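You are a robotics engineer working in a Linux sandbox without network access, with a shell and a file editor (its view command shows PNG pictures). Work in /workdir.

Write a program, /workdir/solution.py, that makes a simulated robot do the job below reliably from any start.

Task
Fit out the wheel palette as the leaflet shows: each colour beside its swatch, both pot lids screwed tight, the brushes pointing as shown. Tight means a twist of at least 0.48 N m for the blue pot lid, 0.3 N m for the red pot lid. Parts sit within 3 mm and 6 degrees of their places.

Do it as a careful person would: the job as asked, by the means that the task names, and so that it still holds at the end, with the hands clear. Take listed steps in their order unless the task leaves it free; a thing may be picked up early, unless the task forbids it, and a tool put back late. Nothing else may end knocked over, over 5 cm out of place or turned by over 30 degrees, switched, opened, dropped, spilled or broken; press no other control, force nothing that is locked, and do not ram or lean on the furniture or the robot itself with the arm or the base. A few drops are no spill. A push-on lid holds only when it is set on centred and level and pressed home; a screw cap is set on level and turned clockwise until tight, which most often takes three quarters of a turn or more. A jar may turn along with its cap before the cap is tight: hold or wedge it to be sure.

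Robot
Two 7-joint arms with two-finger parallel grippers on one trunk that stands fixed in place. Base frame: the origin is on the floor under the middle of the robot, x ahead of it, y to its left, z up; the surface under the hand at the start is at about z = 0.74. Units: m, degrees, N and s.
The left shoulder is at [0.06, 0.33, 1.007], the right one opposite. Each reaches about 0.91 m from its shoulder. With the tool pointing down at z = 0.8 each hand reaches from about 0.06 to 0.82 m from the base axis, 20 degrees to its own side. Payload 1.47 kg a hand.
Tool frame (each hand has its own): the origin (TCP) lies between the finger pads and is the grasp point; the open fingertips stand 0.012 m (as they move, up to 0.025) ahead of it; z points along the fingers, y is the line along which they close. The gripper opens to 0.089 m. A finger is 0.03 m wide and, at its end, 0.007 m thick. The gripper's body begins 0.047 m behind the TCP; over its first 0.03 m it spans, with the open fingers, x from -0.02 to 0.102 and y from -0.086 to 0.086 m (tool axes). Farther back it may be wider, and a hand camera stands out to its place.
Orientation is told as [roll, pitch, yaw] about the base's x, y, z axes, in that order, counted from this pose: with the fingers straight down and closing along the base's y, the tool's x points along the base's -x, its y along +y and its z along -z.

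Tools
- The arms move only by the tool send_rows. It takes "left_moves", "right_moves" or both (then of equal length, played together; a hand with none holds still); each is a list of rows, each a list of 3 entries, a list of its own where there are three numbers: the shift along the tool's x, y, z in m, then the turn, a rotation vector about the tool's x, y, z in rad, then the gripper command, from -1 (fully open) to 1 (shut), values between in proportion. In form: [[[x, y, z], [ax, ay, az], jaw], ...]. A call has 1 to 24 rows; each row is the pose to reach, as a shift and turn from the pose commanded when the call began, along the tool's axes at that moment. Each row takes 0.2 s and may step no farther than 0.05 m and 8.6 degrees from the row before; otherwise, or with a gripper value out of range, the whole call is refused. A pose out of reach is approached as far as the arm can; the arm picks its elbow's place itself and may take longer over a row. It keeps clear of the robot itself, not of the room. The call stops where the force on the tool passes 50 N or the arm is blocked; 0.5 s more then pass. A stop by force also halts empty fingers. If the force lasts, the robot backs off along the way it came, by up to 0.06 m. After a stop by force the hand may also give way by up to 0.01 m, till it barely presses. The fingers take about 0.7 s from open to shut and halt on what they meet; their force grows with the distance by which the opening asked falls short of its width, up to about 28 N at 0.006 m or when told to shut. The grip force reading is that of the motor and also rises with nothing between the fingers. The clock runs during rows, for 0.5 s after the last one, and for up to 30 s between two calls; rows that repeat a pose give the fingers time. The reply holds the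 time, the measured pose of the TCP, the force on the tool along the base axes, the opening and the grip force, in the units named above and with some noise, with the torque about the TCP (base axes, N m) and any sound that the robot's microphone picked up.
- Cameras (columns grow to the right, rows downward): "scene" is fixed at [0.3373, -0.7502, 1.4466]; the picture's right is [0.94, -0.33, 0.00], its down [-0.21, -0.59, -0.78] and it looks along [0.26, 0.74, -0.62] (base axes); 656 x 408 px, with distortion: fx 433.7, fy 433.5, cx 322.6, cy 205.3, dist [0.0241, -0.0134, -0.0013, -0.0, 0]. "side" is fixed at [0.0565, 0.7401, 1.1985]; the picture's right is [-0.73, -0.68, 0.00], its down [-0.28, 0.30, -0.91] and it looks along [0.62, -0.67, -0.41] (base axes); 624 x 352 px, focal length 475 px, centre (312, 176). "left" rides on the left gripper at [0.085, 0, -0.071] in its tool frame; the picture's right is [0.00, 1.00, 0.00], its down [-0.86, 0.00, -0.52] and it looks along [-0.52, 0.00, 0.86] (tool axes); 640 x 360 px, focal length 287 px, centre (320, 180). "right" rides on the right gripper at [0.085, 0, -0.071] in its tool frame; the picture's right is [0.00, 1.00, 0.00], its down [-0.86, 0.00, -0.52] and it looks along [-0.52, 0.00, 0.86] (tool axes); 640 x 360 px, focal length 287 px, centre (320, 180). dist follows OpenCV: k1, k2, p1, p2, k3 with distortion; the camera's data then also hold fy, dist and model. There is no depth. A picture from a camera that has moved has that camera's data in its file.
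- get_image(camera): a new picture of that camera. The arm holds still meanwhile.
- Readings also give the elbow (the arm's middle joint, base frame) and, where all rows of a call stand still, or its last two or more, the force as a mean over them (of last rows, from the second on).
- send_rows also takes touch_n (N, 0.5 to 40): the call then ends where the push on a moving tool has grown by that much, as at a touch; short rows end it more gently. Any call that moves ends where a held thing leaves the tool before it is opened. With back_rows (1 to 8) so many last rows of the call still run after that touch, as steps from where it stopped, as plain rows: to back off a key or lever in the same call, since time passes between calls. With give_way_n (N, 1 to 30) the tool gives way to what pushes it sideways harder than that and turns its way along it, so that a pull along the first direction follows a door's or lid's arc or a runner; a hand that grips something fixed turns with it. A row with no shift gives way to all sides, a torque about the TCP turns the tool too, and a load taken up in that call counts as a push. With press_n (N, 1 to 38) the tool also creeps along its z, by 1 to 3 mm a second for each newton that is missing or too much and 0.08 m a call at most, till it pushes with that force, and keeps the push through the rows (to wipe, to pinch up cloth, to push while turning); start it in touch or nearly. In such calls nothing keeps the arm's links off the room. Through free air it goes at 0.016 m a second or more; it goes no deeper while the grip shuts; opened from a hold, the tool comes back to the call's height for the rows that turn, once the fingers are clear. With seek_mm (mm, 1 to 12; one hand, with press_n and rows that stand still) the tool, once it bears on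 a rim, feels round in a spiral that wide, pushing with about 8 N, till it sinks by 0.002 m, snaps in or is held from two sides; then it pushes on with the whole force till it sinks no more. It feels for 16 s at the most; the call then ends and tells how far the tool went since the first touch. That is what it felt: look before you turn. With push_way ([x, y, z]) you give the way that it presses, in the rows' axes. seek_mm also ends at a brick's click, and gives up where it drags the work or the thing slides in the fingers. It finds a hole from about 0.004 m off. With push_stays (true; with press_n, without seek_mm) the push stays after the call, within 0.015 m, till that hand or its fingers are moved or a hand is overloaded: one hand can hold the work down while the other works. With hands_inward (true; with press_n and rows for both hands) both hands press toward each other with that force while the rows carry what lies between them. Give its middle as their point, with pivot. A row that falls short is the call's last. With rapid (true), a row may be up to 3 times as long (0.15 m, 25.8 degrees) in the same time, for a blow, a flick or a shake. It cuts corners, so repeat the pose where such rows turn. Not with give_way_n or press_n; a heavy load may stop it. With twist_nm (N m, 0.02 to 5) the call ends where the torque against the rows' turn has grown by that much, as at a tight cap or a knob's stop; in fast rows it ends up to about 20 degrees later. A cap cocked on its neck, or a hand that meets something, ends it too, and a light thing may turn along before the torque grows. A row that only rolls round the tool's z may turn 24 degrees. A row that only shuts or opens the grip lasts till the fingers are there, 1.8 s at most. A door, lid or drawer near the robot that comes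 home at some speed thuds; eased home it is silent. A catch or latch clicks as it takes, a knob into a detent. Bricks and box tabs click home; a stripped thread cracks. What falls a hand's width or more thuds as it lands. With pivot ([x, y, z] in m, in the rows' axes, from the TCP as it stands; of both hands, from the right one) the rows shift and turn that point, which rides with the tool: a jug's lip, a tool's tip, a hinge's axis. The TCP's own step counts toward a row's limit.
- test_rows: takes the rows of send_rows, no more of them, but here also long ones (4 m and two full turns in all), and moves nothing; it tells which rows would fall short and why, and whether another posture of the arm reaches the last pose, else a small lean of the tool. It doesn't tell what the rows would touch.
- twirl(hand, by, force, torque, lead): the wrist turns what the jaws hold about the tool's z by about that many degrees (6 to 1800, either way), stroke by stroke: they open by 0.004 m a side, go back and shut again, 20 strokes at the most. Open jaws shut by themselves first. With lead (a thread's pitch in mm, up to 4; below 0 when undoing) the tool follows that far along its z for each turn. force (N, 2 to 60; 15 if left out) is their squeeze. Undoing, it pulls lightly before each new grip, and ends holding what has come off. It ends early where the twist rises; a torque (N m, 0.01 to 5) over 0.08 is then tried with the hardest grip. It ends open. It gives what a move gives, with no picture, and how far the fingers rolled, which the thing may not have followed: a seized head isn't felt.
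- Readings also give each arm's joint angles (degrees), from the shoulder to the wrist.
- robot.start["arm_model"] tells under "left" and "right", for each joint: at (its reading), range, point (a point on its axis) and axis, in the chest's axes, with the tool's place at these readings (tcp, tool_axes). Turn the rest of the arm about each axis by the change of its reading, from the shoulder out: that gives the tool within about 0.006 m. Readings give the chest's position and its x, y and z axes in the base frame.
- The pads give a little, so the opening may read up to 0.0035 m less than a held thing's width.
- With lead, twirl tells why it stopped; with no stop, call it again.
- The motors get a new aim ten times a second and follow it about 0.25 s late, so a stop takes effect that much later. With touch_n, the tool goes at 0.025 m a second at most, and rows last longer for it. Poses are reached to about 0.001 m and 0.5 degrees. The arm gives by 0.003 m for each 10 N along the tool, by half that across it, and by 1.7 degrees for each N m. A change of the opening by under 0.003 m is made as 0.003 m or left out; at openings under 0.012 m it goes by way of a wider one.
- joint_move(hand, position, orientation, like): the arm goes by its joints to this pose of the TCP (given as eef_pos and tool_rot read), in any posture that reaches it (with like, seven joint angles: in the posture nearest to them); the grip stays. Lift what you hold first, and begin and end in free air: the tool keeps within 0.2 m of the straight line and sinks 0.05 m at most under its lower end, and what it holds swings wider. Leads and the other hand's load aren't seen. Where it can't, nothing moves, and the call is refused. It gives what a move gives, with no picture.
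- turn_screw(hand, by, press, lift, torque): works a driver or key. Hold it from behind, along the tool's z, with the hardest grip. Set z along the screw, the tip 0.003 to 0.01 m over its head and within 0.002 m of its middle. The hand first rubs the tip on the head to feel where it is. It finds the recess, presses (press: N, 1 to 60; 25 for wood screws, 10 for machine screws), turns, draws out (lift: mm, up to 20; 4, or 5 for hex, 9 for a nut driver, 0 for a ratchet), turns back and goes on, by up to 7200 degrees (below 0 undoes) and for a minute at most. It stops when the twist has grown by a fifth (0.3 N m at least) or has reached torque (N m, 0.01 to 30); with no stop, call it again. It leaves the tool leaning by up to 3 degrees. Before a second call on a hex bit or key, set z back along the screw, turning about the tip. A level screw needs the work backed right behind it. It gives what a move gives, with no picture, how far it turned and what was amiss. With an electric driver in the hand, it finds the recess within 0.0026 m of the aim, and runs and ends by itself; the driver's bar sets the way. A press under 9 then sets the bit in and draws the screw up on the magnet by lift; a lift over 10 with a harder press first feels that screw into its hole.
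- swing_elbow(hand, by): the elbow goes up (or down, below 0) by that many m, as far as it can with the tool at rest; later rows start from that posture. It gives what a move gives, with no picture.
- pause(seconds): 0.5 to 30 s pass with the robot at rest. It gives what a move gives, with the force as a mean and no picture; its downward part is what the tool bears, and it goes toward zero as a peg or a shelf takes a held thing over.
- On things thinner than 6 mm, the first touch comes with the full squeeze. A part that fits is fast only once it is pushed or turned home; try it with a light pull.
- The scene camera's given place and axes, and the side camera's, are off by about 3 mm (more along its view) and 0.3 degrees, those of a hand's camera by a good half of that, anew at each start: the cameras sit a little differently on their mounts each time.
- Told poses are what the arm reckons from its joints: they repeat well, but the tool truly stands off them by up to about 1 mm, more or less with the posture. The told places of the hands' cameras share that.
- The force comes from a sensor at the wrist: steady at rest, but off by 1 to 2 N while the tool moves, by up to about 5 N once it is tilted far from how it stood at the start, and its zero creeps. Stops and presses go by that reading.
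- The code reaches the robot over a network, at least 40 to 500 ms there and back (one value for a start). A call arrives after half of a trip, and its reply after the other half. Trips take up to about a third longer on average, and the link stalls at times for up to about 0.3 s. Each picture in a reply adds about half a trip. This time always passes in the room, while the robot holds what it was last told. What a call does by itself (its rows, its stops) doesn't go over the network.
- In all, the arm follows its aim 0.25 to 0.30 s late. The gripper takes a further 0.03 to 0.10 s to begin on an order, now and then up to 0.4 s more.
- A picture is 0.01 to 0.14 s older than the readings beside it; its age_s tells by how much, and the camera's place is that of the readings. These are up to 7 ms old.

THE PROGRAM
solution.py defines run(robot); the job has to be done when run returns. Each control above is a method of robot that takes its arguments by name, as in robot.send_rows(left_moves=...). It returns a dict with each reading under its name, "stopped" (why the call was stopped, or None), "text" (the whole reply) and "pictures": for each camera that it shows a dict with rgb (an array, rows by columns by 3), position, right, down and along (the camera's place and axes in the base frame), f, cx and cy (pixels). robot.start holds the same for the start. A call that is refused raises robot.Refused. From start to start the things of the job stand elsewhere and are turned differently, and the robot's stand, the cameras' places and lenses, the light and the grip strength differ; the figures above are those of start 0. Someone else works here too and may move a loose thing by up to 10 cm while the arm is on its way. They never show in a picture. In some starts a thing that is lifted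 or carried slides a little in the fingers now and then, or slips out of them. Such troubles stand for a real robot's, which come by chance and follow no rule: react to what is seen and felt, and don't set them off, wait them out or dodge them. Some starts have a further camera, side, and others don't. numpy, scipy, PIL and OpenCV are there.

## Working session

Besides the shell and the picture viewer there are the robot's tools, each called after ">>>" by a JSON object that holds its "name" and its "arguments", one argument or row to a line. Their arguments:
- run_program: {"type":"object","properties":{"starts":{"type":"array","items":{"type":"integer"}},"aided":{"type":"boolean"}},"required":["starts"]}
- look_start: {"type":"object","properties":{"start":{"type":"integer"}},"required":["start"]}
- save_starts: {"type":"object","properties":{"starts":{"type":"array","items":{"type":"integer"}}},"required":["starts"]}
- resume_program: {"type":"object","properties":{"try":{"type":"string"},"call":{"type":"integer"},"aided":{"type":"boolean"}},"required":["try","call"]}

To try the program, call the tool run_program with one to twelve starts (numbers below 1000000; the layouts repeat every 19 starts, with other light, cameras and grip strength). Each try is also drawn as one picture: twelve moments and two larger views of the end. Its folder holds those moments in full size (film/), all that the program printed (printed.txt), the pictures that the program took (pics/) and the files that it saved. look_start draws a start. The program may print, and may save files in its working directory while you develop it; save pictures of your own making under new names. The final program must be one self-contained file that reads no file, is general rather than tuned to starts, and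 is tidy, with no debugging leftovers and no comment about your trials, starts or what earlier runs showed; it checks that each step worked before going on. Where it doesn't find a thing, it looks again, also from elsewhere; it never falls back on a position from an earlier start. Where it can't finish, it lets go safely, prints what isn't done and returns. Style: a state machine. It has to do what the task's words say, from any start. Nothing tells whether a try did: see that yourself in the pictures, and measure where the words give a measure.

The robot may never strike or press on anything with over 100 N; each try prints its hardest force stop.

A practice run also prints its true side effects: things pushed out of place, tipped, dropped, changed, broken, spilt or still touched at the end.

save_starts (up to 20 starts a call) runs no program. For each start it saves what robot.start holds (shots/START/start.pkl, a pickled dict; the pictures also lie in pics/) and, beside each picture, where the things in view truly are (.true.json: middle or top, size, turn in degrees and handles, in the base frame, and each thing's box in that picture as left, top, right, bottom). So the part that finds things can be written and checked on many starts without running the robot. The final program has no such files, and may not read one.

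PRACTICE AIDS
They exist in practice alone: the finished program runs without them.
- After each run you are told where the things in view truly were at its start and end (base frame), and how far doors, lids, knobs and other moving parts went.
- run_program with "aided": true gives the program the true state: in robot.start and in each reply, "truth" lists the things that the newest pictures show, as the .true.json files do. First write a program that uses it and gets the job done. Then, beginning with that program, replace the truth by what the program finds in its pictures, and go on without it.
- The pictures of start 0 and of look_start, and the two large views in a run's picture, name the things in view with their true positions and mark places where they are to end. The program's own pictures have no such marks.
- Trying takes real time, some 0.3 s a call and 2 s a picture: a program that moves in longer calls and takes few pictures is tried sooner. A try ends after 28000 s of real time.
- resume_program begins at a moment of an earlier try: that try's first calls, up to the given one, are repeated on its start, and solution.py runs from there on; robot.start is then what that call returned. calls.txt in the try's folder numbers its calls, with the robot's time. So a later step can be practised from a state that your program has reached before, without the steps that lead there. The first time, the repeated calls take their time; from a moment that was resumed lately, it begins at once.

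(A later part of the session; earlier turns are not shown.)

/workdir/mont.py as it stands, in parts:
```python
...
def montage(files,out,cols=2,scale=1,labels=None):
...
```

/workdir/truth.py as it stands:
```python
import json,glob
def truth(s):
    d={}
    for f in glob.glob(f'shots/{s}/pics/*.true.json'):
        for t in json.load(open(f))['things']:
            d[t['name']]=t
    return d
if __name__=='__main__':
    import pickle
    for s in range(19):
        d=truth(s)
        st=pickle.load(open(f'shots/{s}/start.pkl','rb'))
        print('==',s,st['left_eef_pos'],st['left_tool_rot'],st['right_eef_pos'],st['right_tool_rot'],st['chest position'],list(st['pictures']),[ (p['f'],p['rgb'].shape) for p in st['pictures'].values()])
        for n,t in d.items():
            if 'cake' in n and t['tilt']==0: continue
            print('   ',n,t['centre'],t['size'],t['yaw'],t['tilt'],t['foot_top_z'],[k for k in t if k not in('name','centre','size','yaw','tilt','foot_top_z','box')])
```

```bash
cd /workdir && cat src/d_arm.py src/e_plan.py src/z_dbg.py
```

```text
# ---------------------------------------------------------------------------- arms

FULL_OPENING = 0.0888
UPPER_ARM, FOREARM, FOREARM_KINK = 0.2977, 0.3512, 12.75
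WRIST_OFFSET, HAND_LENGTH = 0.076, 0.247
SHOULDER = (0.06, 0.33, 1.007)
WORK_REACH = 0.632
ROWS_PER_CALL = 20


def fingertip(opening):
    """How far the fingertips stand ahead of the TCP at this opening."""
    return np.sqrt(0.055 ** 2 - (opening / 2 - 0.0089) ** 2) - 0.03


class Arm:
    """One arm with its gripper and camera. `aim` follows the pose that the robot was told."""

    def __init__(self, robot, side):
        self.robot, self.side = robot, side
        self.sign = 1 if side == "left" else -1
        self.shoulder = np.multiply(SHOULDER, (1, self.sign, 1))
        self.reply = robot.start
        self.aim = self.pose
        self.opening = FULL_OPENING
        self.lens = Lens()

    def reading(self, name):
        return np.array(self.reply[f"{self.side}_{name}"], float)

    @property
    def pose(self):
        rotation = Rotation.from_euler("xyz", self.reading("tool_rot"), degrees=True)
        return shift(*self.reading("eef_pos")) @ turn(rotation.as_rotvec(degrees=True)) @ TOOL_DOWN

    @property
    def width(self):
        return float(self.reading("width"))

    def _wrist(self, position, axis):
        """The arm's stretch, the wrist's bend and the two tool directions that roll counts from."""
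        line = position - HAND_LENGTH * axis - self.shoulder
        wrist = line - WRIST_OFFSET * unit(line - dot(line, axis)[..., None] * axis)
        stretch = np.linalg.norm(wrist, axis=-1)
        cosine = (stretch ** 2 + FOREARM ** 2 - UPPER_ARM ** 2) / (2 * stretch * FOREARM)
        dip = np.arccos(np.clip(cosine, -1, 1)) - np.arcsin(wrist[..., 2] / stretch)
        dip = (dip + np.radians(FOREARM_KINK))[..., None]
        outward = unit(line * (1, 1, 0))
        forearm = outward * np.cos(dip) - UP * np.sin(dip)
        ahead = unit(forearm - dot(forearm, axis)[..., None] * axis)
        bend = angle_between(forearm, axis) * np.sign(dot(ahead, outward))
        return stretch, bend, ahead, self.sign * np.cross(ahead, axis)

    def posture(self, poses):
        """Stretch, wrist bend and roll; the last joint stops near rolls of 0 and 360."""
        stretch, bend, ahead, aside = self._wrist(poses[..., :3, 3], poses[..., :3, 2])
        facing = -poses[..., :3, 0]
        return stretch, bend, np.degrees(np.arctan2(dot(facing, aside), dot(facing, ahead))) % 360

    def compose(self, position, roll, axis=-UP):
        """The tool pose with this TCP, roll and finger direction."""
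        position = np.asarray(position, float)
        _, _, ahead, aside = self._wrist(position, axis)
        across = -np.cos(np.radians(roll)) * ahead - np.sin(np.radians(roll)) * aside
        pose = shift(*position)
        pose[:3, :3] = np.column_stack([across, np.cross(axis, across), axis])
        return pose

    def strain(self, poses):
        """How awkward these poses are for the arm; infinite where it can't take them."""
        stretch, bend, roll = self.posture(poses)
        spare = np.minimum(roll, 360 - roll) * np.sin(np.radians(bend))
        cost = (np.maximum(stretch - 0.605, 0) / 0.02) ** 2
        cost = cost + (np.maximum(30 - spare, 0) / 15) ** 2 + (np.maximum(30 - bend, 0) / 12) ** 2
        return np.where((stretch < WORK_REACH) & (bend > 14) & (spare > 11), cost, np.inf)

    def path(self, goal, stride=0.045):
        """Poses along the straight line to the goal; the roll goes the way that the wrist allows."""
        start = self.aim
        felt = self.reading("joint angles")[6] + 180
        first = felt + (self.posture(start)[2] - felt + 180) % 360 - 180
        last = self.posture(goal)[2]
        if abs((last - first + 180) % 360 - 180) < 10:
            last = first + (last - first + 180) % 360 - 180

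        def poses(count):
            return [self.compose((1 - k) * start[:3, 3] + k * goal[:3, 3], (1 - k) * first + k * last,
                                 unit((1 - k) * start[:3, 2] + k * goal[:3, 2]))
                    for k in np.linspace(0, 1, count + 1)]

        trial = poses(12)
        steps = np.linalg.norm([difference(a, b) for a, b in zip(trial, trial[1:])], axis=2)
        return poses(max(1, int(np.ceil(12 * np.max(steps / (stride, 7.8))))))[1:]

    def follow(self, poses, **options):
        """Play these poses as rows. Tells whether the last one was reached without a stop."""
        jaw = float(np.clip(1 - 2 * self.opening / FULL_OPENING, -1, 1))
        for first in range(0, len(poses), ROWS_PER_CALL):
            batch = poses[first:first + ROWS_PER_CALL]
            steps = [difference(self.aim, pose) for pose in batch]
            rows = [[move.tolist(), np.radians(spin).tolist(), jaw] for move, spin in steps]
            self.reply = self.robot.send_rows(**{f"{self.side}_moves": rows}, **options)
            trace(self, batch, options)  # dbg
            miss, twist = np.linalg.norm(difference(batch[-1], self.pose), axis=1)
            if self.reply["stopped"] or miss > 0.005 or twist > 3:
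                self.aim = self.pose
                return False
            self.aim = batch[-1]
        return True

    def move(self, goal, stride=0.045, **options):
        return self.follow(self.path(goal, stride), **options)

    def settle_at(self, goal, **options):
        """Move through free air and come to rest; the reading then corrects the drift of `aim`."""
        if not self.follow(self.path(goal) + [goal, goal], **options):
            return False
        move, spin = difference(self.aim, self.pose)
        self.aim = self.aim @ shift(*0.4 * move) @ turn(0.4 * spin)
        return True

    def set_opening(self, opening):
        self.opening = min(opening, FULL_OPENING)
        self.follow([self.aim])

    def look(self):
        picture = self.robot.get_image(camera=self.side)["pictures"][self.side]
        record(self, picture)  # dbg
        return View(picture, self.lens, self.pose, self.width)

    def viewpoint(self, point, roll, height):
        """A pose from which the camera looks down on the point, or the nearest one in reach."""
        position = np.array([point[0], point[1], height])
        position += (0.06 - 0.3 * (height - point[2])) * -self.compose(position, roll)[:3, 0]
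        while self.posture(self.compose(position, roll))[0] > WORK_REACH - 0.01:
            position -= 0.005 * unit((position - self.shoulder) * (1, 1, 0))
        return self.compose(position, roll)

    def park(self):
        self.move(raised(self.aim, max(0.0, 0.9 - self.aim[2, 3])))
        self.move(self.compose((0.3, 0.6 * self.sign, 1.0), 45))


# ---------------------------------------------------------------------------- planning

PICK_PLAY, PLACE_PLAY = 0.010, 0.005    # how much wider than a part the fingers open
TRAVEL_HEIGHT = 0.063                   # over the table; clear of any loose part


def gripper_points(width, play):
    """Points on the underside of the gripper as it opens from this width by the play."""
    ends = [(width / 2, 0.0), ((width + play) / 2 + 0.002, 0.0)]
    flank = [((width + play) / 2 + out, back)
             for out, back in ((0.007, 0.0), (0.0085, 0.017), (0.01, 0.035), (0.02, 0.046), (0.033, 0.057))]
    fingers = [(x, side * y, fingertip(width) - back)
               for x in np.linspace(-0.015, 0.015, 5) for side in (-1, 1) for y, back in ends + flank]
    half = (width + play) / 2 + 0.042
    body = grid(np.linspace(-0.02, 0.102, 7), np.linspace(-half, half, 7), [-0.047])
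    return np.vstack([fingers, body, grid([-0.05], (-0.04, 0.0, 0.04), (-0.08, -0.11, -0.14))])


def carried(poses, points):
    return np.einsum("nij,kj->nki", poses[:, :3, :3], points) + poses[:, None, :3, 3]


def headroom(poses, points, relief, margin):
    """For each tool pose, the least height of the tool's points over the relief."""
    world = carried(poses, points)
    return np.min(world[..., 2] - relief.height(world, margin), axis=1)


def grasps_of(shape):
    """Tool poses on a part in its own frame, and their costs."""
    poses, costs = [], []
    for rank, grip in enumerate(shape.grips):
        for lean in np.arange(-30, 31, 5) if shape.lying else np.arange(-75, 76, 5):
            if shape.lying:
                tips = [shift(z=BRUSH_GRIP) @ turn((0, lean + way, 0)) @ TOOL_DOWN @ shift(z=grip) for way in (90, -90)]
            else:   # a leaning finger holds the part near its lower corner
                tip = shift(z=grip) @ turn((0, lean, 0)) @ TOOL_DOWN @ shift(x=0.007 * np.clip(lean / 20, -1, 1))
                tips = [turn(UP * spin) @ tip for spin in (range(0, 90, 5) if shape.foot else (0,))]
            poses += [tip @ shift(z=-fingertip(shape.grip_width)) for tip in tips]
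            costs += [1.2 * rank + (lean / 15) ** 2] * len(tips)
    return np.array(poses), np.array(costs)


def spins_of(shape):
    """The turns about a part's axis that leave it looking the same."""
    return np.array([turn(UP * spin) for spin in range(0, 360, 90 if shape.foot else 5)])


def pose_costs(arm, shape, poses, relief, picking):
    """What it costs the arm to pick or place a part with these tool poses; infinite if it can't."""
    flat = poses.reshape(-1, 4, 4)
    tilt = angle_between(flat[:, :3, 2], -UP)
    costs = np.maximum(arm.strain(flat), arm.strain(raised(flat, 0.045))) + (tilt / 25) ** 2
    costs += abs(arm.posture(flat)[2] - 80) / 400 + (flat[:, 2, 1] / 0.2) ** 2
    costs[tilt > 55] = np.inf
    points = gripper_points(shape.grip_width, PICK_PLAY if picking else PLACE_PLAY)
    left = np.isfinite(costs)
    for margin, room, fine in ((0.001, 0.0008, np.inf), (0.002, 0.001, 3.0), (0.004 + 0.002 * picking, 0.0018, 1.5)):
        if left.any():
            costs[left] += np.where(headroom(flat[left], points, relief, margin) < room, fine, 0.0)
    return costs.reshape(poses.shape[:-2])


def cheapest_spins(arm, shape, pose, grasps, relief, picking):
    """For each grasp, the cheapest tool pose on a part that has this pose, and its cost."""
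    poses = pose @ spins_of(shape)[None] @ grasps[:, None]
    costs = pose_costs(arm, shape, poses, relief, picking)
    best = np.arange(len(grasps)), costs.argmin(axis=1)
    return poses[best], costs[best]


@dataclass
class Transfer:
    """One arm's way of taking a part and putting it down."""
    arm: Arm
    pick: np.ndarray
    place: np.ndarray
    goal: np.ndarray          # the part's pose afterwards
    cost: float
    final: bool = True        # the goal is the part's place on the palette


def plan_transfer(arms, shape, start, goal, relief):
    """The cheapest way of taking a part from one pose to another, or None."""
    grasps, grasp_costs = grasps_of(shape)
    best = None
    for arm in arms:
        picks, pick_costs = cheapest_spins(arm, shape, start, grasps, relief, True)
        usable = np.isfinite(pick_costs)
        if usable.any():
            places, place_costs = cheapest_spins(arm, shape, goal, grasps[usable], relief, False)
            costs = (grasp_costs + pick_costs)[usable] + place_costs
            k = costs.argmin()
            if costs[k] < (best.cost if best else np.inf):
                best = Transfer(arm, picks[usable][k], places[k], goal, costs[k])
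    return best


def free_spots(world, part, relief, near):
    """Poses on clear, level ground where the part may wait, the nearest to these points first."""
    shape = part.shape
    points = apply(world.mat, grid(np.arange(-0.27, 0.12, 0.02), np.arange(-0.36, 0.37, 0.02), [0.0]))
    points[:, 2] = relief.height(points)
    detour = sum(np.linalg.norm(points - point, axis=1) for point in near) + 0.3 * abs(points[:, 0] - 0.5)
    spots = []
    for point in points[np.argsort(detour)]:
        for yaw in (0, 90, 180, 270) if shape.lying else (0,):
            pose = shift(*point) @ turn(UP * yaw) @ turn((-90 * shape.lying, 0, 0))
            heights = apply(pose, np.vstack([shape.hull, np.outer(np.linspace(shape.z[0], shape.z[-1], 12), UP)]))
            level = np.ptp(relief.height(heights + circle(0.008, count=4)[:, None])) < 0.001
            if level and point[2] < world.table + 0.01 and relief.height(heights, 0.025).max() < world.table + 0.01:
                if all(np.linalg.norm(point - spot[:3, 3]) > 0.05 or yaw for spot in spots):
                    spots.append(resting(shape, pose, point[2]))
        if len(spots) >= 16:
            break
    return spots


def plan_part(arms, world, part):
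    """The next transfer of a part: to its place, or by way of a free spot if that is much easier."""
    shape, relief, goal = part.shape, world.relief(without=part), world.goal(part)
    best = plan_transfer(arms, shape, part.pose, goal, relief)
    lowest = best.cost if best else np.inf
    if lowest > 9 and world.mat is not None:
        for spot in free_spots(world, part, relief, (part.middle, goal[:3, 3])):
            first = plan_transfer(arms, shape, part.pose, spot, relief)
            second = first and plan_transfer(arms, shape, spot, goal, relief)
            if second and first.cost / 2 + second.cost + 4 < lowest:
                best, lowest, first.final = first, first.cost / 2 + second.cost + 4, False
                if lowest < 9:
                    break
    return best


def plan_stroke(arms, lid, relief):
    """The arm and the tool poses, 5 degrees apart, for the best clockwise stroke on a lid."""
    grasps, grasp_costs = grasps_of(lid.shape)
    poses = lid.pose @ spins_of(lid.shape)[None, ::-1] @ grasps[:, None]
    best, lowest = None, np.inf
    for arm in arms:
        costs = pose_costs(arm, lid.shape, poses, relief, True) + grasp_costs[:, None]
        costs[abs(arm.posture(poses)[2] - 180) > 150] = np.inf
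        for steps in (24, 18, 12, 8):
            worst = np.max([np.roll(costs, -k, axis=1) for k in range(steps + 1)], axis=0) + 48 / steps
            grasp, first = np.unravel_index(worst.argmin(), worst.shape)
            if worst.min() < lowest:
                best, lowest = (arm, poses[grasp, first], 5 * steps), worst.min()
    return best


import pickle as _pickle
_LOG = open('trace.txt', 'w')
_REC = []


def trace(arm, batch, options):
    r = arm.reply
    s = arm.side
    miss, tw = difference(batch[-1], arm.pose)
    st, bend, roll = arm.posture(arm.pose)
    j = r[s + '_joint angles']
    extra = {k: v for k, v in r.items() if not (k.startswith(('left', 'right', 'chest', 'stopped')) or k in ('text', 'time_s', 'pictures', 'truth'))}
    print(f"  {r['time_s']:7.1f} {s[0]} n{len(batch)} {r[s+'_eef_pos']} {r[s+'_tool_rot']} miss {np.round((arm.pose-batch[-1])[:3,3]*1e3,1)} {np.linalg.norm(tw):.1f} F{r[s+'_ft_force']} M{r[s+'_moment']} w{r[s+'_width']} {r[s+'_finger_force']} st{st:.3f} j6 {j[5]}/{bend:.0f} j7 {j[6]}/{roll-180:.0f} j5 {j[4]}",
          options or '', (r['stopped'] or '')[:150], extra or '', file=_LOG, flush=True)


def record(arm, picture):
    _REC.append(dict(side=arm.side, pose=arm.pose, width=arm.width, cam={k: v for k, v in picture.items() if k != 'rgb'}))
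    print('  picture', len(_REC) - 1, arm.side, file=_LOG, flush=True)
    _pickle.dump(_REC, open('views.pkl', 'wb'))


def note(*a):
    print(*a, file=_LOG, flush=True)
```

```bash
cd /workdir; cat t5.py; cat old/collect.py; cat ds.py; ls; ls runs
```

```text
from ds import *
import time,sys
class FR: 
    start=pickle.load(open('shots/0/start.pkl','rb'))
arms=[Arm(FR,'left'),Arm(FR,'right')]
NAME={'mixing cup':'mixing cup','tape roll':'masking tape roll','blue pot':'blue water pot'}
def world(s):
    T=truth(s); W=World(); t=T['wheel palette']; W.palette=shift(*t['centre'][:2],0.762)@turn(UP*t['yaw'])
    bp=np.array(T['blue water pot']['centre']); c=bp-(0.1245,-0.213,0); W.mat=shift(*c[:2],0.748)
    for p in W.parts:
        n=NAME.get(p.name,p.name.replace('cake','colour cake'))
        if n in T:
            m=np.array(T[n]['centre']); d=(m-W.mat[:3,3])[:2]; e=abs(d)-MAT_HALF; k=e.argmax(); o=np.zeros(3); o[k]=np.sign(d[k])
            p.pose=shift(*m)@turn(np.cross(UP,o)*T[n]['tilt'])@shift(*-p.shape.middle)
        else:
            o={'red pot':(0.1245,-0.29),'red lid':(0.04,-0.213),'blue lid':(0.04,-0.29),'red brush':(-0.098,-0.295),'black brush':(-0.053,-0.295)}[p.name]
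            p.pose=shift(*(c[:2]+o),0.771 if p.shape.lying else 0.748)@turn((-90*p.shape.lying,0,0))
            if p.shape.lying: W.rests.append(shift(*p.pose[:3,3]))
    return W
def desc(tr,p):
    g=np.linalg.inv(p.pose)@tr.pick
    return f"{tr.arm.side[0]}{'' if tr.final else '*'} c{tr.cost:.1f} t{angle_between(tr.pick[:3,2],-UP):.0f}/{angle_between(tr.place[:3,2],-UP):.0f} r{tr.arm.posture(tr.pick)[2]:.0f}/{tr.arm.posture(tr.place)[2]:.0f} s{tr.arm.posture(tr.pick)[0]*1e3:.0f}/{tr.arm.posture(tr.place)[0]*1e3:.0f}"
def one(s):
    W=world(s); out=[]; t0=time.time()
    for p in sorted(W.parts,key=lambda p:(p.step,-W.goal(p)[0,3])):
        for it in range(4):
            tr=plan_part(arms,W,p)
            if tr is None: out.append(f'!!{p.name} NONE'); break
            if tr.cost>2.5 or not tr.final or it: out.append(f'[{p.name}: {desc(tr,p)}]')
            p.pose=tr.goal
            if tr.final: break
        p.pose=W.goal(p)
        if p.torque:
            st=plan_stroke(arms,p,W.relief(without=p))
            if st is None or st[2]<120 or angle_between(st[1][:3,2],-UP)>1: out.append(f'<stroke {p.name} '+('NONE' if st is None else f'{st[0].side} t{angle_between(st[1][:3,2],-UP):.0f} {st[2]} r{st[0].posture(st[1])[2]:.0f}')+'>')
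    return ' '.join([str(s),'%.0fs'%(time.time()-t0)]+out)
if __name__=='__main__':
    from multiprocessing import Pool
    cv2.setNumThreads(1)
    for r in Pool(2).imap(one,[int(a) for a in sys.argv[1:]] or range(19)): print(r)
class Lens: pass
def View(*a): return None
def run(robot):
    L,R=Arm(robot,'left'),Arm(robot,'right')
    T=robot.start['truth']; T=T['things'] if isinstance(T,dict) else T; pal=[t for t in T if 'palette' in t['name']]
    c=np.array(pal[0]['centre'])
    R.park(); 
    def P(x,y,yaw,z=0.97): return shift(x,y,z)@turn(UP*yaw)@TOOL_DOWN
    for arm,poses in ((L,[(0.42,0.30,25),(0.62,0.33,90),(0.62,0.17,90),(0.56,0.02,70),(0.45,0.02,-10)]),(R,[(0.42,-0.42,-40),(0.62,-0.50,-90),(0.62,-0.33,-90),(0.60,-0.15,-80),(0.45,-0.15,-5)])):
        for p in poses:
            arm.settle_at(P(*p)); arm.look()
        for roll in (25,140,255):
            arm.settle_at(arm.viewpoint(c,roll,0.90)); arm.look()
        arm.park()
import pickle,glob,cv2,numpy as np
from lib import *
from truth import truth
np.set_printoptions(precision=4,suppress=True,linewidth=200)
RUNS={int(r.split('start')[1]):r for r in glob.glob('runs/01[01]_start*')}
def views_of(run,idx=None,lenses=None):
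    rec=pickle.load(open(run+'/views.pkl','rb'))
    f=sorted([x for x in glob.glob(run+'/pics/*.png') if '/000_' not in x],key=lambda x:int(x.split('/')[-1].split('_')[0]))
    lenses=lenses or {'left':Lens(),'right':Lens()}
    out=[]
    for k in (range(len(rec)) if idx is None else idx):
        r=rec[k]; p=dict(r['cam'],rgb=cv2.imread(f[k])[:,:,::-1].copy())
        v=View(p,lenses[r['side']],r['pose'],r['width']); v.k=k; v.side=r['side']; out.append(v)
    return out
def bgr(im,g=150): return np.clip(im[...,::-1]*g,0,255).astype(np.uint8).copy()
def yaw(p): return np.degrees(np.arctan2(p[1,0],p[0,0]))
def overlay(v,shape,pose,relief,size=110,zoom=3,g=170):
    c=v.project(apply(pose,shape.middle))
    im=cv2.getRectSubPix(bgr(v.image,g),(size,size),tuple(map(float,c))); im=cv2.resize(im,None,fx=zoom,fy=zoom,interpolation=cv2.INTER_CUBIC)
    e=v.outline(shape.edges,pose,relief,shape.contains)
    for q in v.project(apply(pose,e[:,:3])):
        q=(q-c+(size-1)/2+0.5)*zoom-0.5; cv2.circle(im,tuple(np.round(q*8).astype(int)),8,(0,255,0),-1,cv2.LINE_AA,3)
    return im
def setup(s):
    pal,mat,ls=pickle.load(open(f'v/cal{s}.pkl','rb'))
    V=views_of(RUNS[s],lenses=dict(left=ls[0],right=ls[1])); W=World(); W.palette=pal; W.mat=mat
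    return V,W,truth(s),{p.name:p for p in W.parts}
build.py
col.py
ds.py
f2.py
fitpal.py
geo.py
kin.py
lib.py
lib0.py
mont.py
old
ov.py
pics
q0.json
q1.json
runs
shots
solution.py
src
start0
t1.py
t2.py
t3.py
t4.py
t5.py
truth.py
v
002_start0
003_start0
004_start0
005_start0
006_start0
009_start0
010_start2
010_start8
011_start0
011_start11
011_start12
011_start13
011_start16
011_start17
011_start20
011_start23
011_start28
011_start44
```

View /workdir/start0/pics/000_scene.png

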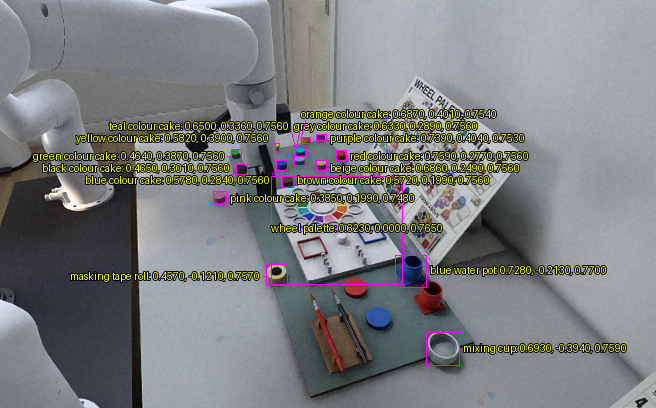

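```bash
cd /workdir && cat t1.py t3.py truth.py mont.py; nproc; free -g; ls old v | head -80; cat runs/011_start0/trace.txt | cut -c1-220 | head -50
```

```text
from ds import *

import time,mont
ims=[]
for s,run in sorted(RUNS.items()):
    V=views_of(run,[4,12,0,1,2,3,5,6,7,8,9,10,11,13,14,15]); W=World(); T=truth(s)
    t=time.time(); p=find_palette(V[:2],0.762); t1=time.time()-t
    W.palette=p; p2,q=calibrate(p,V,W.relief()); W.palette=p2; t2=time.time()-t
    W.mat=find_mat(V,W.table+0.008,W.relief()); t3=time.time()-t
    print(s,T['wheel palette']['centre'],p[:3,3],round(yaw(p),1),p2[:3,3],round(yaw(p2),2),round(q,2),'mat',W.mat[:2,3],round(yaw(W.mat),1),'t %.1f %.1f %.1f'%(t1,t2,t3))
    for v in V[:2]: print('     ',v.lens.mount[:3,3]*1e3,rotation_of(v.lens.mount),v.lens.cast)
    pickle.dump((W.palette,W.mat,[v.lens for v in V[:2]]),open(f'v/cal{s}.pkl','wb'))
    if s in(2,13,20,23):
        m=Mosaic(V,0.757); ims.append(bgr(m.image)[::-1,::-1])
mont.montage(ims,'v/m.png',cols=2)
from ds import *
import time,sys,lib
if len(sys.argv)>1: lib.VERBOSE.append(1)
NAME={'mixing cup':'mixing cup','tape roll':'masking tape roll','blue pot':'blue water pot'}
def one(s):
    run=RUNS[s]
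    pal,mat,ls=pickle.load(open(f'v/cal{s}.pkl','rb'))
    V=views_of(run,lenses=dict(left=ls[0],right=ls[1])); W=World(); W.palette=pal; W.mat=mat; T=truth(s)
    t0=time.time(); out=[]
    for p in sorted(W.parts,key=lambda p:(p.shape is CAKE,-angle_between(np.array(p.colour),np.ones(3)),p.colour[0])):
        p.pose=find_part(W,p,V,mat[:2,3]-(0.34,0.5),mat[:2,3]+(0.24,0.5),False)
        n=NAME.get(p.name,p.name.replace('cake','colour cake'))
        if p.pose is None: out.append(f'!!{p.name}:NONE'); continue
        if n in T:
            d=(p.middle-T[n]['centre'])*1e3; tl=tilt_of(p.shape,p.pose)
            bad='!!' if np.linalg.norm(d)>2 or abs(tl-T[n]['tilt'])>5 else ''
            out.append(f"{bad}{p.name[:4]}:{p.score:.2f}/{np.linalg.norm(d):.1f}"+(f"/t{tl:.0f}v{T[n]['tilt']}" if tl>0.5 or T[n]['tilt'] else ''))
        else: out.append(f'{p.name}:{p.score:.2f}'+str(np.round(p.middle,4).tolist()).replace(' ','')+(f'{np.round(p.pose[:3,2],2)}' if p.shape.lying else f'y{yaw(p.pose)%90:.1f}' if p.shape.foot else ''))
    pickle.dump(W,open(f'v/world{s}.pkl','wb'))
    return ' '.join([str(s),'%.1fs'%(time.time()-t0),*out])
if __name__=='__main__':
    from multiprocessing import Pool
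    cv2.setNumThreads(1)
    for r in Pool(2).imap(one,[int(a) for a in sys.argv[1:]] or sorted(RUNS)): print(r)
import json,glob
def truth(s):
    d={}
    for f in glob.glob(f'shots/{s}/pics/*.true.json'):
        for t in json.load(open(f))['things']:
            d[t['name']]=t
    return d
if __name__=='__main__':
    import pickle
    for s in range(19):
        d=truth(s)
        st=pickle.load(open(f'shots/{s}/start.pkl','rb'))
        print('==',s,st['left_eef_pos'],st['left_tool_rot'],st['right_eef_pos'],st['right_tool_rot'],st['chest position'],list(st['pictures']),[ (p['f'],p['rgb'].shape) for p in st['pictures'].values()])
        for n,t in d.items():
            if 'cake' in n and t['tilt']==0: continue
            print('   ',n,t['centre'],t['size'],t['yaw'],t['tilt'],t['foot_top_z'],[k for k in t if k not in('name','centre','size','yaw','tilt','foot_top_z','box')])
import sys,cv2,numpy as np
def montage(files,out,cols=2,scale=1,labels=None):
    ims=[cv2.imread(f) if isinstance(f,str) else f for f in files]
    ims=[cv2.resize(i,None,fx=scale,fy=scale,interpolation=cv2.INTER_CUBIC) for i in ims]
    h=max(i.shape[0] for i in ims);w=max(i.shape[1] for i in ims)
    rows=(len(ims)+cols-1)//cols
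    M=np.zeros((rows*h,cols*w,3),np.uint8)
    for k,i in enumerate(ims):
        i=i.copy()
        cv2.putText(i,str(labels[k] if labels else k),(5,18),0,0.6,(0,255,255),2)
        M[k//cols*h:k//cols*h+i.shape[0],k%cols*w:k%cols*w+i.shape[1]]=i
    cv2.imwrite(out,M)
2
               total        used        free      shared  buff/cache   available
Mem:               3           0           3           0           0           3
Swap:              0           0           0
old:
collect.py
explore009.py

v:
a.png
b.png
c.png
cal0.pkl
cal11.pkl
cal12.pkl
cal13.pkl
cal16.pkl
cal17.pkl
cal2.pkl
cal20.pkl
cal23.pkl
cal28.pkl
cal44.pkl
cal8.pkl
m.png
o.txt
world0.pkl
world11.pkl
world12.pkl
world13.pkl
world16.pkl
world17.pkl
world2.pkl
world20.pkl
world23.pkl
world28.pkl
world44.pkl
world8.pkl
      0.9 r n1 [0.4419, -0.1366, 1.0247] [0.0, 0.0, 0.0] miss [ 0.   0.  -0.1] 0.0 F[0.0, -0.1, 0.0] M[0.01, -0.01, 0.0] w0.0888 0.1 st0.440 j6 72.1/72 j7 -149.1/-153 j5 -4.8   
      4.6 r n14 [0.2995, -0.6004, 1.0004] [-0.2, 0.0, -93.3] miss [-0.5 -0.4  0.4] 0.2 F[0.0, -0.1, 0.2] M[0.02, 0.01, 0.01] w0.0888 0.0 st0.374 j6 75.4/69 j7 -111.6/-135 j5 -25.8   
      6.5 l n6 [0.4199, 0.3004, 0.9701] [-0.1, 0.1, 24.9] miss [-0.1  0.4  0.1] 0.2 F[-0.1, 0.3, 0.1] M[-0.03, -0.03, 0.0] w0.0888 0.0 st0.354 j6 64.4/64 j7 -143.1/-151 j5 -8.4   
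  picture 0 left
      9.8 l n11 [0.6201, 0.3297, 0.9696] [-0.2, -0.2, 90.0] miss [ 0.1 -0.3 -0.4] 0.3 F[0.1, -0.2, 0.0] M[0.03, 0.02, 0.0] w0.0888 0.1 st0.527 j6 68.4/68 j7 -95.2/-90 j5 7.8   
  picture 1 left
     12.0 l n6 [0.6198, 0.1697, 0.9702] [0.1, 0.1, 89.9] miss [-0.2 -0.3  0.2] 0.2 F[-0.2, -0.2, -0.1] M[0.03, -0.04, 0.0] w0.0888 0.1 st0.549 j6 70.9/70 j7 -79.3/-74 j5 8.2   
  picture 2 left
     14.3 l n6 [0.5599, 0.0203, 0.9702] [0.0, -0.2, 70.2] miss [-0.1  0.3  0.2] 0.3 F[-0.6, 0.3, -0.3] M[-0.04, -0.09, -0.01] w0.0888 0.0 st0.554 j6 71.1/71 j7 -80.7/-78 j5 4.3   
  picture 3 left
     18.0 l n13 [0.4501, 0.0199, 0.9704] [0.1, -0.3, -10.2] miss [ 0.1 -0.1  0.4] 0.4 F[-0.1, 0.1, 0.0] M[-0.02, -0.02, 0.01] w0.0888 0.0 st0.471 j6 64.4/64 j7 -151.5/-151 j5 -0.3   
  picture 4 left
     20.5 l n7 [0.6424, -0.0014, 0.899] [-0.1, 0.1, -4.6] miss [-0.   0.4 -1. ] 0.2 F[-0.1, 0.1, 0.4] M[-0.01, -0.02, 0.0] w0.0888 0.2 st0.610 j6 72.4/72 j7 -156.4/-155 j5 3.1   
  picture 5 left
     24.9 l n17 [0.6168, 0.0178, 0.9002] [-0.2, 0.0, 110.8] miss [ 0.3 -0.6  0.2] 0.2 F[-0.2, 0.0, -0.2] M[0.01, -0.02, 0.0] w0.0888 0.0 st0.579 j6 68.3/67 j7 -49.4/-40 j5 17.5   
  picture 6 left
     29.4 l n17 [0.609, -0.0139, 0.8998] [-0.2, -0.2, -137.1] miss [-0.1 -0.2 -0.2] 0.3 F[-0.2, 0.2, -0.2] M[-0.04, -0.03, 0.0] w0.0888 0.1 st0.590 j6 73.8/69 j7 59.3/75 j5 31.1   
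  picture 7 left
     30.6 l n1 [0.609, -0.0138, 0.8998] [-0.2, -0.2, -137.1] miss [-0.1 -0.  -0.2] 0.2 F[-0.2, 0.4, -0.1] M[-0.05, -0.03, 0.0] w0.0888 0.0 st0.590 j6 73.8/69 j7 59.3/75 j5 31.1   
     35.4 l n20 [0.3402, 0.52, 0.9864] [-0.1, 0.1, 106.6] miss [-0.1  0.1 -0.6] 0.2 F[-0.3, -0.4, -0.4] M[0.04, -0.04, -0.01] w0.0888 0.1 st0.346 j6 87.1/67 j7 -67.4/-108 j5 -43.0   
     36.7 l n3 [0.2999, 0.6003, 0.9996] [0.0, 0.3, 93.3] miss [-0.1  0.3 -0.4] 0.3 F[-0.5, -0.3, 0.3] M[0.05, -0.07, -0.01] w0.0888 0.1 st0.374 j6 95.0/69 j7 -90.2/-135 j5 -48.8   
     39.2 r n9 [0.42, -0.4199, 0.9699] [0.0, -0.1, -40.0] miss [ 0.   0.1 -0.1] 0.1 F[-0.1, 0.1, -0.2] M[0.0, -0.02, 0.0] w0.0888 0.0 st0.362 j6 66.5/63 j7 -137.0/-154 j5 -19.8   
  picture 8 right
     42.1 r n9 [0.6201, -0.5001, 0.9694] [0.0, -0.1, -90.0] miss [ 0.1 -0.1 -0.6] 0.1 F[-0.1, 0.0, -0.1] M[0.0, -0.02, -0.01] w0.0888 0.0 st0.551 j6 74.6/70 j7 -122.4/-107 j5 25.3   
  picture 9 right
     44.4 r n6 [0.6198, -0.3301, 0.9708] [0.0, -0.1, -90.0] miss [-0.2 -0.1  0.8] 0.1 F[0.0, 0.0, 0.0] M[0.0, -0.02, 0.0] w0.0888 0.1 st0.528 j6 71.2/68 j7 -103.3/-90 j5 20.2   
  picture 10 right
     46.8 r n7 [0.6002, -0.1502, 0.9706] [0.1, -0.1, -80.1] miss [ 0.2 -0.2  0.6] 0.2 F[0.1, 0.1, -0.1] M[-0.01, 0.01, 0.0] w0.0888 0.1 st0.536 j6 71.7/69 j7 -94.1/-81 j5 19.6   
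  picture 11 right
     50.6 r n12 [0.4505, -0.1504, 0.9709] [0.2, -0.1, -4.8] miss [ 0.5 -0.4  0.9] 0.3 F[0.4, 0.0, -0.1] M[-0.01, 0.04, -0.01] w0.0888 0.1 st0.411 j6 63.1/63 j7 -145.2/-151 j5 -6.6   
  picture 12 right
     53.2 r n8 [0.6424, 0.0021, 0.8994] [0.1, 0.2, 4.8] miss [-0.   0.3 -0.6] 0.3 F[-0.1, 0.3, 0.0] M[-0.03, -0.02, 0.0] w0.0888 0.0 st0.611 j6 75.2/73 j7 -165.7/-155 j5 23.3   
  picture 13 right
     57.7 r n17 [0.6159, -0.0188, 0.8998] [-0.1, 0.2, -110.8] miss [-0.6 -0.4 -0.2] 0.2 F[0.2, 0.1, 0.1] M[-0.01, 0.02, 0.0] w0.0888 0.0 st0.578 j6 74.4/66 j7 -59.4/-40 j5 37.7   
  picture 14 right
     62.2 r n17 [0.6093, 0.0132, 0.9002] [0.0, -0.1, 136.9] miss [ 0.2 -0.5  0.2] 0.2 F[-0.1, -0.1, 0.0] M[0.02, -0.02, 0.0] w0.0888 0.1 st0.589 j6 82.3/68 j7 51.2/75 j5 51.5   
  picture 15 right
     63.5 r n1 [0.6093, 0.0132, 0.9003] [0.0, -0.1, 137.0] miss [ 0.1 -0.3  0.2] 0.1 F[-0.2, -0.1, 0.0] M[0.01, -0.03, 0.0] w0.0888 0.0 st0.589 j6 82.3/68 j7 51.2/75 j5 51.5   
     68.2 r n20 [0.34, -0.5207, 0.9876] [0.2, 0.3, -106.6] miss [-0.3 -0.7  0.6] 0.4 F[-0.2, -0.1, 0.0] M[0.03, -0.03, -0.01] w0.0888 0.1 st0.347 j6 69.3/68 j7 -120.1/-108 j5 13.5   
     70.3 r n3 [0.3008, -0.5992, 1.0014] [0.2, 0.0, -93.3] miss [0.8 0.8 1.4] 0.2 F[-0.2, 0.1, 0.1] M[0.0, -0.03, 0.0] w0.0888 0.0 st0.373 j6 69.9/69 j7 -144.3/-135 j5 10.4   
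```

```bash
cd /workdir && ls runs/009_start0/pics runs/006_start0/pics runs/005_start0/pics| tr '\n' ' '; echo; cat old/explore009.py; cat runs/009_start0/calls.txt | cut -c1-200 | head -80
```

```text
runs/005_start0/pics: 000_left.json 000_left.png 000_right.json 000_right.png 000_scene.json 000_scene.png 000_side.json 000_side.png 011_right.json 011_right.png 015_right.json 015_right.png 021_right.json 021_right.png 024_right.json 024_right.png 028_right.json 028_right.png 033_right.json 033_right.png 038_right.json 038_right.png 042_right.json 042_right.png 045_right.json 045_right.png  runs/006_start0/pics: 105_right.json 105_right.png 108_right.json 108_right.png  runs/009_start0/pics: 000_left.json 000_left.png 000_right.json 000_right.png 000_scene.json 000_scene.png 000_side.json 000_side.png 004_left.json 004_left.png 007_left.json 007_left.png 043_left.json 043_left.png 045_left.json 045_left.png 049_left.json 049_left.png 052_left.json 052_left.png 055_left.json 055_left.png 059_left.json 059_left.png 064_left.json 064_left.png 075_left.json 075_left.png 079_left.json 079_left.png 084_left.json 084_left.png 089_left.json 089_left.png 
import numpy as np, cv2, pickle
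from scipy.spatial.transform import Rotation as Rot
R0=np.diag([-1.,1.,-1.])
def rpy(r,p,y): return Rot.from_euler('xyz',[r,p,y],degrees=True).as_matrix()@R0
def J(w): return float(np.clip(1-2*w/0.0888,-1,1))
def tip(w): return 0.012+0.055*(np.sqrt(1-((w/2-0.0089)/0.055)**2)-0.7643)
class Bot:
    def __init__(s,robot):
        s.r=robot; s.last=robot.start; s.jaw={'left':-1.,'right':-1.}; s.cmd={h:s.pose(h) for h in s.jaw}
    def pose(s,h):
        return np.array(s.last[h+'_eef_pos']), rpy(*s.last[h+'_tool_rot'])
    def show(s,h,tag=''):
        l=s.last
        extra={k:v for k,v in l.items() if not (k.startswith(('left','right','chest')) or k in('text','time_s','stopped','pictures','truth'))}
        print(tag,l['time_s'],l[h+'_eef_pos'],l[h+'_tool_rot'],'F',l[h+'_ft_force'],'M',l[h+'_moment'],'w',l[h+'_width'],l[h+'_finger_force'],'j7',l[h+'_joint angles'][6],(l['stopped'] or '')[:200],extra or '')
    def go(s,h,p,R=None,jaw=None,step=0.045,astep=8.0,hold=0,**kw):
        p=np.array(p,float)
        for it in range(6):
            p0,Rc=s.cmd[h]
            if R is None: R=Rc
            if jaw is not None: s.jaw[h]=jaw
            d=Rc.T@(p-p0); w=Rot.from_matrix(Rc.T@R).as_rotvec()
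            n=int(max(1,np.ceil(np.linalg.norm(d)/step),np.ceil(np.degrees(np.linalg.norm(w))/astep)))
            m=min(n,24)
            rows=[[list(d*min(k,n)/n),list(w*min(k,n)/n),s.jaw[h]] for k in range(1,min(n+hold,24)+1)]
            s.last=s.r.send_rows(**{h+'_moves':rows},**kw)
            s.cmd[h]=(p0+Rc@d*m/n,Rc@Rot.from_rotvec(w*m/n).as_matrix())
            if s.last['stopped']:
                k=np.clip((s.pose(h)[0]-p0)@Rc@d/(d@d+1e-12),0,1)
                s.cmd[h]=(p0+Rc@d*k,Rc@Rot.from_rotvec(w*k).as_matrix())
            if n<=24 or s.last['stopped']: break
        s.show(h,'go %s'%np.round(p,4))
        return s.last
    def grip(s,h,w): return s.go(h,*s.cmd[h],jaw=J(w))
    def pause(s,h,t=0.5):
        s.last=s.r.pause(seconds=t); s.show(h,'pause')
    def pic(s,c):
        r=s.r.get_image(camera=c)
        return r
def run(robot):
    b=Bot(robot);h='left'
    b.go('right',[0.3,-0.6,1.0],rpy(0,0,-70))
    def lean(c,t,y,w=0.03): # tcp for fingertip centre c
        R=rpy(0,-t,y); return np.array(c)-R[:,2]*tip(w),R
    b.go(h,*lean([0.572,0.199,0.80],0,10),jaw=J(0.046),hold=2); b.pic(h)
    b.go(h,*lean([0.572,0.199,0.748+0.008],0,10),touch_n=5); b.grip(h,0); b.pic(h)
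    b.go(h,*lean([0.572,0.199,0.80],0,10))
    W=np.array([0.623,0.1406,0.762+0.008])
    b.go(h,*lean(W+[0,0,0.03],0,10))
    for d in [(0,0),(.7,0),(-.7,0),(1.2,0),(-1.2,0),(0,1.2),(0,-1.2),(0,2),(2,0)]:
        o=np.array([*d,0])*1e-3
        b.go(h,*lean(W+o+[0,0,0.009],0,10),hold=2)
        print('offset',d)
        b.go(h,*lean(W+o+[0,0,-0.003],0,10),touch_n=6,step=0.003)
        if d!=(2,0): b.go(h,*lean(W+o+[0,0,0.009],0,10))
    b.pic(h)
    b.go(h,*b.cmd[h],hold=3,press_n=8,seek_mm=3); b.cmd[h]=b.pose(h); b.pic(h)
    b.grip(h,0.036)
    b.go(h,*lean(W+[0,0,0.04],0,10),hold=2); b.pic(h)
    # tilted cake, at the mat's left edge: closing along x
    b.go(h,*lean([0.687,0.402,0.80],0,90),jaw=J(0.046),hold=2); b.pic(h)
    b.go(h,*lean([0.687,0.402,0.752],0,90),touch_n=5); b.grip(h,0); b.pic(h)
    b.go(h,*lean([0.687,0.402,0.80],0,90))
    b.go(h,*lean([0.52,0.30,0.80],0,90),hold=2); b.pic(h)
    b.go(h,*lean([0.52,0.30,0.75],0,90),touch_n=3); b.grip(h,0.044)
    b.go(h,*lean([0.52,0.30,0.80],0,90),hold=2); b.pic(h)
    # reach
    for x,t in[(0.76,0),(0.77,0),(0.778,0),(0.79,0),(0.81,15),(0.825,15),(0.84,15)]:
        b.go(h,*lean([x,0.33,0.80],t,10),hold=2); print(b.last['left_joint angles'])
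    b.go(h,*lean([0.759,0.277,0.80],15,8),hold=2); b.pic(h)
    b.go(h,*lean([0.759,0.277,0.748+0.0095],15,8),touch_n=5); b.grip(h,0); b.pic(h)
    b.go(h,*lean([0.759,0.277,0.81],15,8))
    W=np.array([0.623+0.0415,-0.0004+0.058-0.0719,0.762+0.0095])
    b.go(h,*lean(W+[0,0,0.035],15,-15))
    b.go(h,*lean(W+[0,0,0.012],15,-15),hold=2); b.pic(h)
    b.go(h,*lean(W+[0,0,-0.003],15,-15),touch_n=6,step=0.003); b.grip(h,0.036)
    b.go(h,*lean(W+[0,0,0.04],15,-15),hold=2); b.pic(h)
1 3.6 s send_rows
2 6.2 s send_rows
3 6.4 s get_image
4 9.0 s send_rows
5 10.3 s send_rows
6 10.5 s get_image
7 11.6 s send_rows
8 12.7 s send_rows
9 14.0 s send_rows
10 16.1 s send_rows
11 17.0 s send_rows
12 18.4 s send_rows
13 20.0 s send_rows
14 20.9 s send_rows
15 22.3 s send_rows
16 24.0 s send_rows
17 25.1 s send_rows
18 26.4 s send_rows
19 28.1 s send_rows
20 29.0 s send_rows
21 30.3 s send_rows
22 32.1 s send_rows
23 33.0 s send_rows
24 34.3 s send_rows
25 36.0 s send_rows
26 36.9 s send_rows
27 38.3 s send_rows
28 40.0 s send_rows
29 40.9 s send_rows
30 42.3 s send_rows
31 43.8 s send_rows
32 44.8 s send_rows
33 46.1 s send_rows
34 47.7 s send_rows
35 47.9 s get_image
36 51.0 s send_rows
37 51.2 s get_image
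38 52.4 s send_rows
39 53.7 s send_rows
40 53.9 s get_image
41 57.2 s send_rows
42 57.4 s get_image
43 60.2 s send_rows
44 61.3 s send_rows
45 61.5 s get_image
46 62.7 s send_rows
47 64.9 s send_rows
48 65.1 s get_image
49 67.9 s send_rows
50 69.0 s send_rows
51 70.4 s send_rows
52 70.6 s get_image
53 73.8 s send_rows
54 75.2 s send_rows
55 76.5 s send_rows
56 78.3 s send_rows
57 80.7 s send_rows
58 82.0 s send_rows
59 83.3 s send_rows
60 85.0 s send_rows
61 85.3 s get_image
62 87.8 s send_rows
63 89.1 s send_rows
64 89.3 s get_image
65 90.7 s send_rows
66 92.9 s send_rows
67 94.3 s send_rows
68 94.5 s get_image
69 96.4 s send_rows
70 97.6 s send_rows
71 98.9 s send_rows
72 99.2 s get_image
```

```bash
cd /workdir && python3 -c "
import mont,glob
f=sorted(glob.glob('runs/011_start0/pics/*.png'))
f=[x for x in f if '/000_' not in x]
mont.montage([f[i] for i in (5,6,9,10,12,14)],'v/a.png',cols=2)
"
```

```text
(no output)
```

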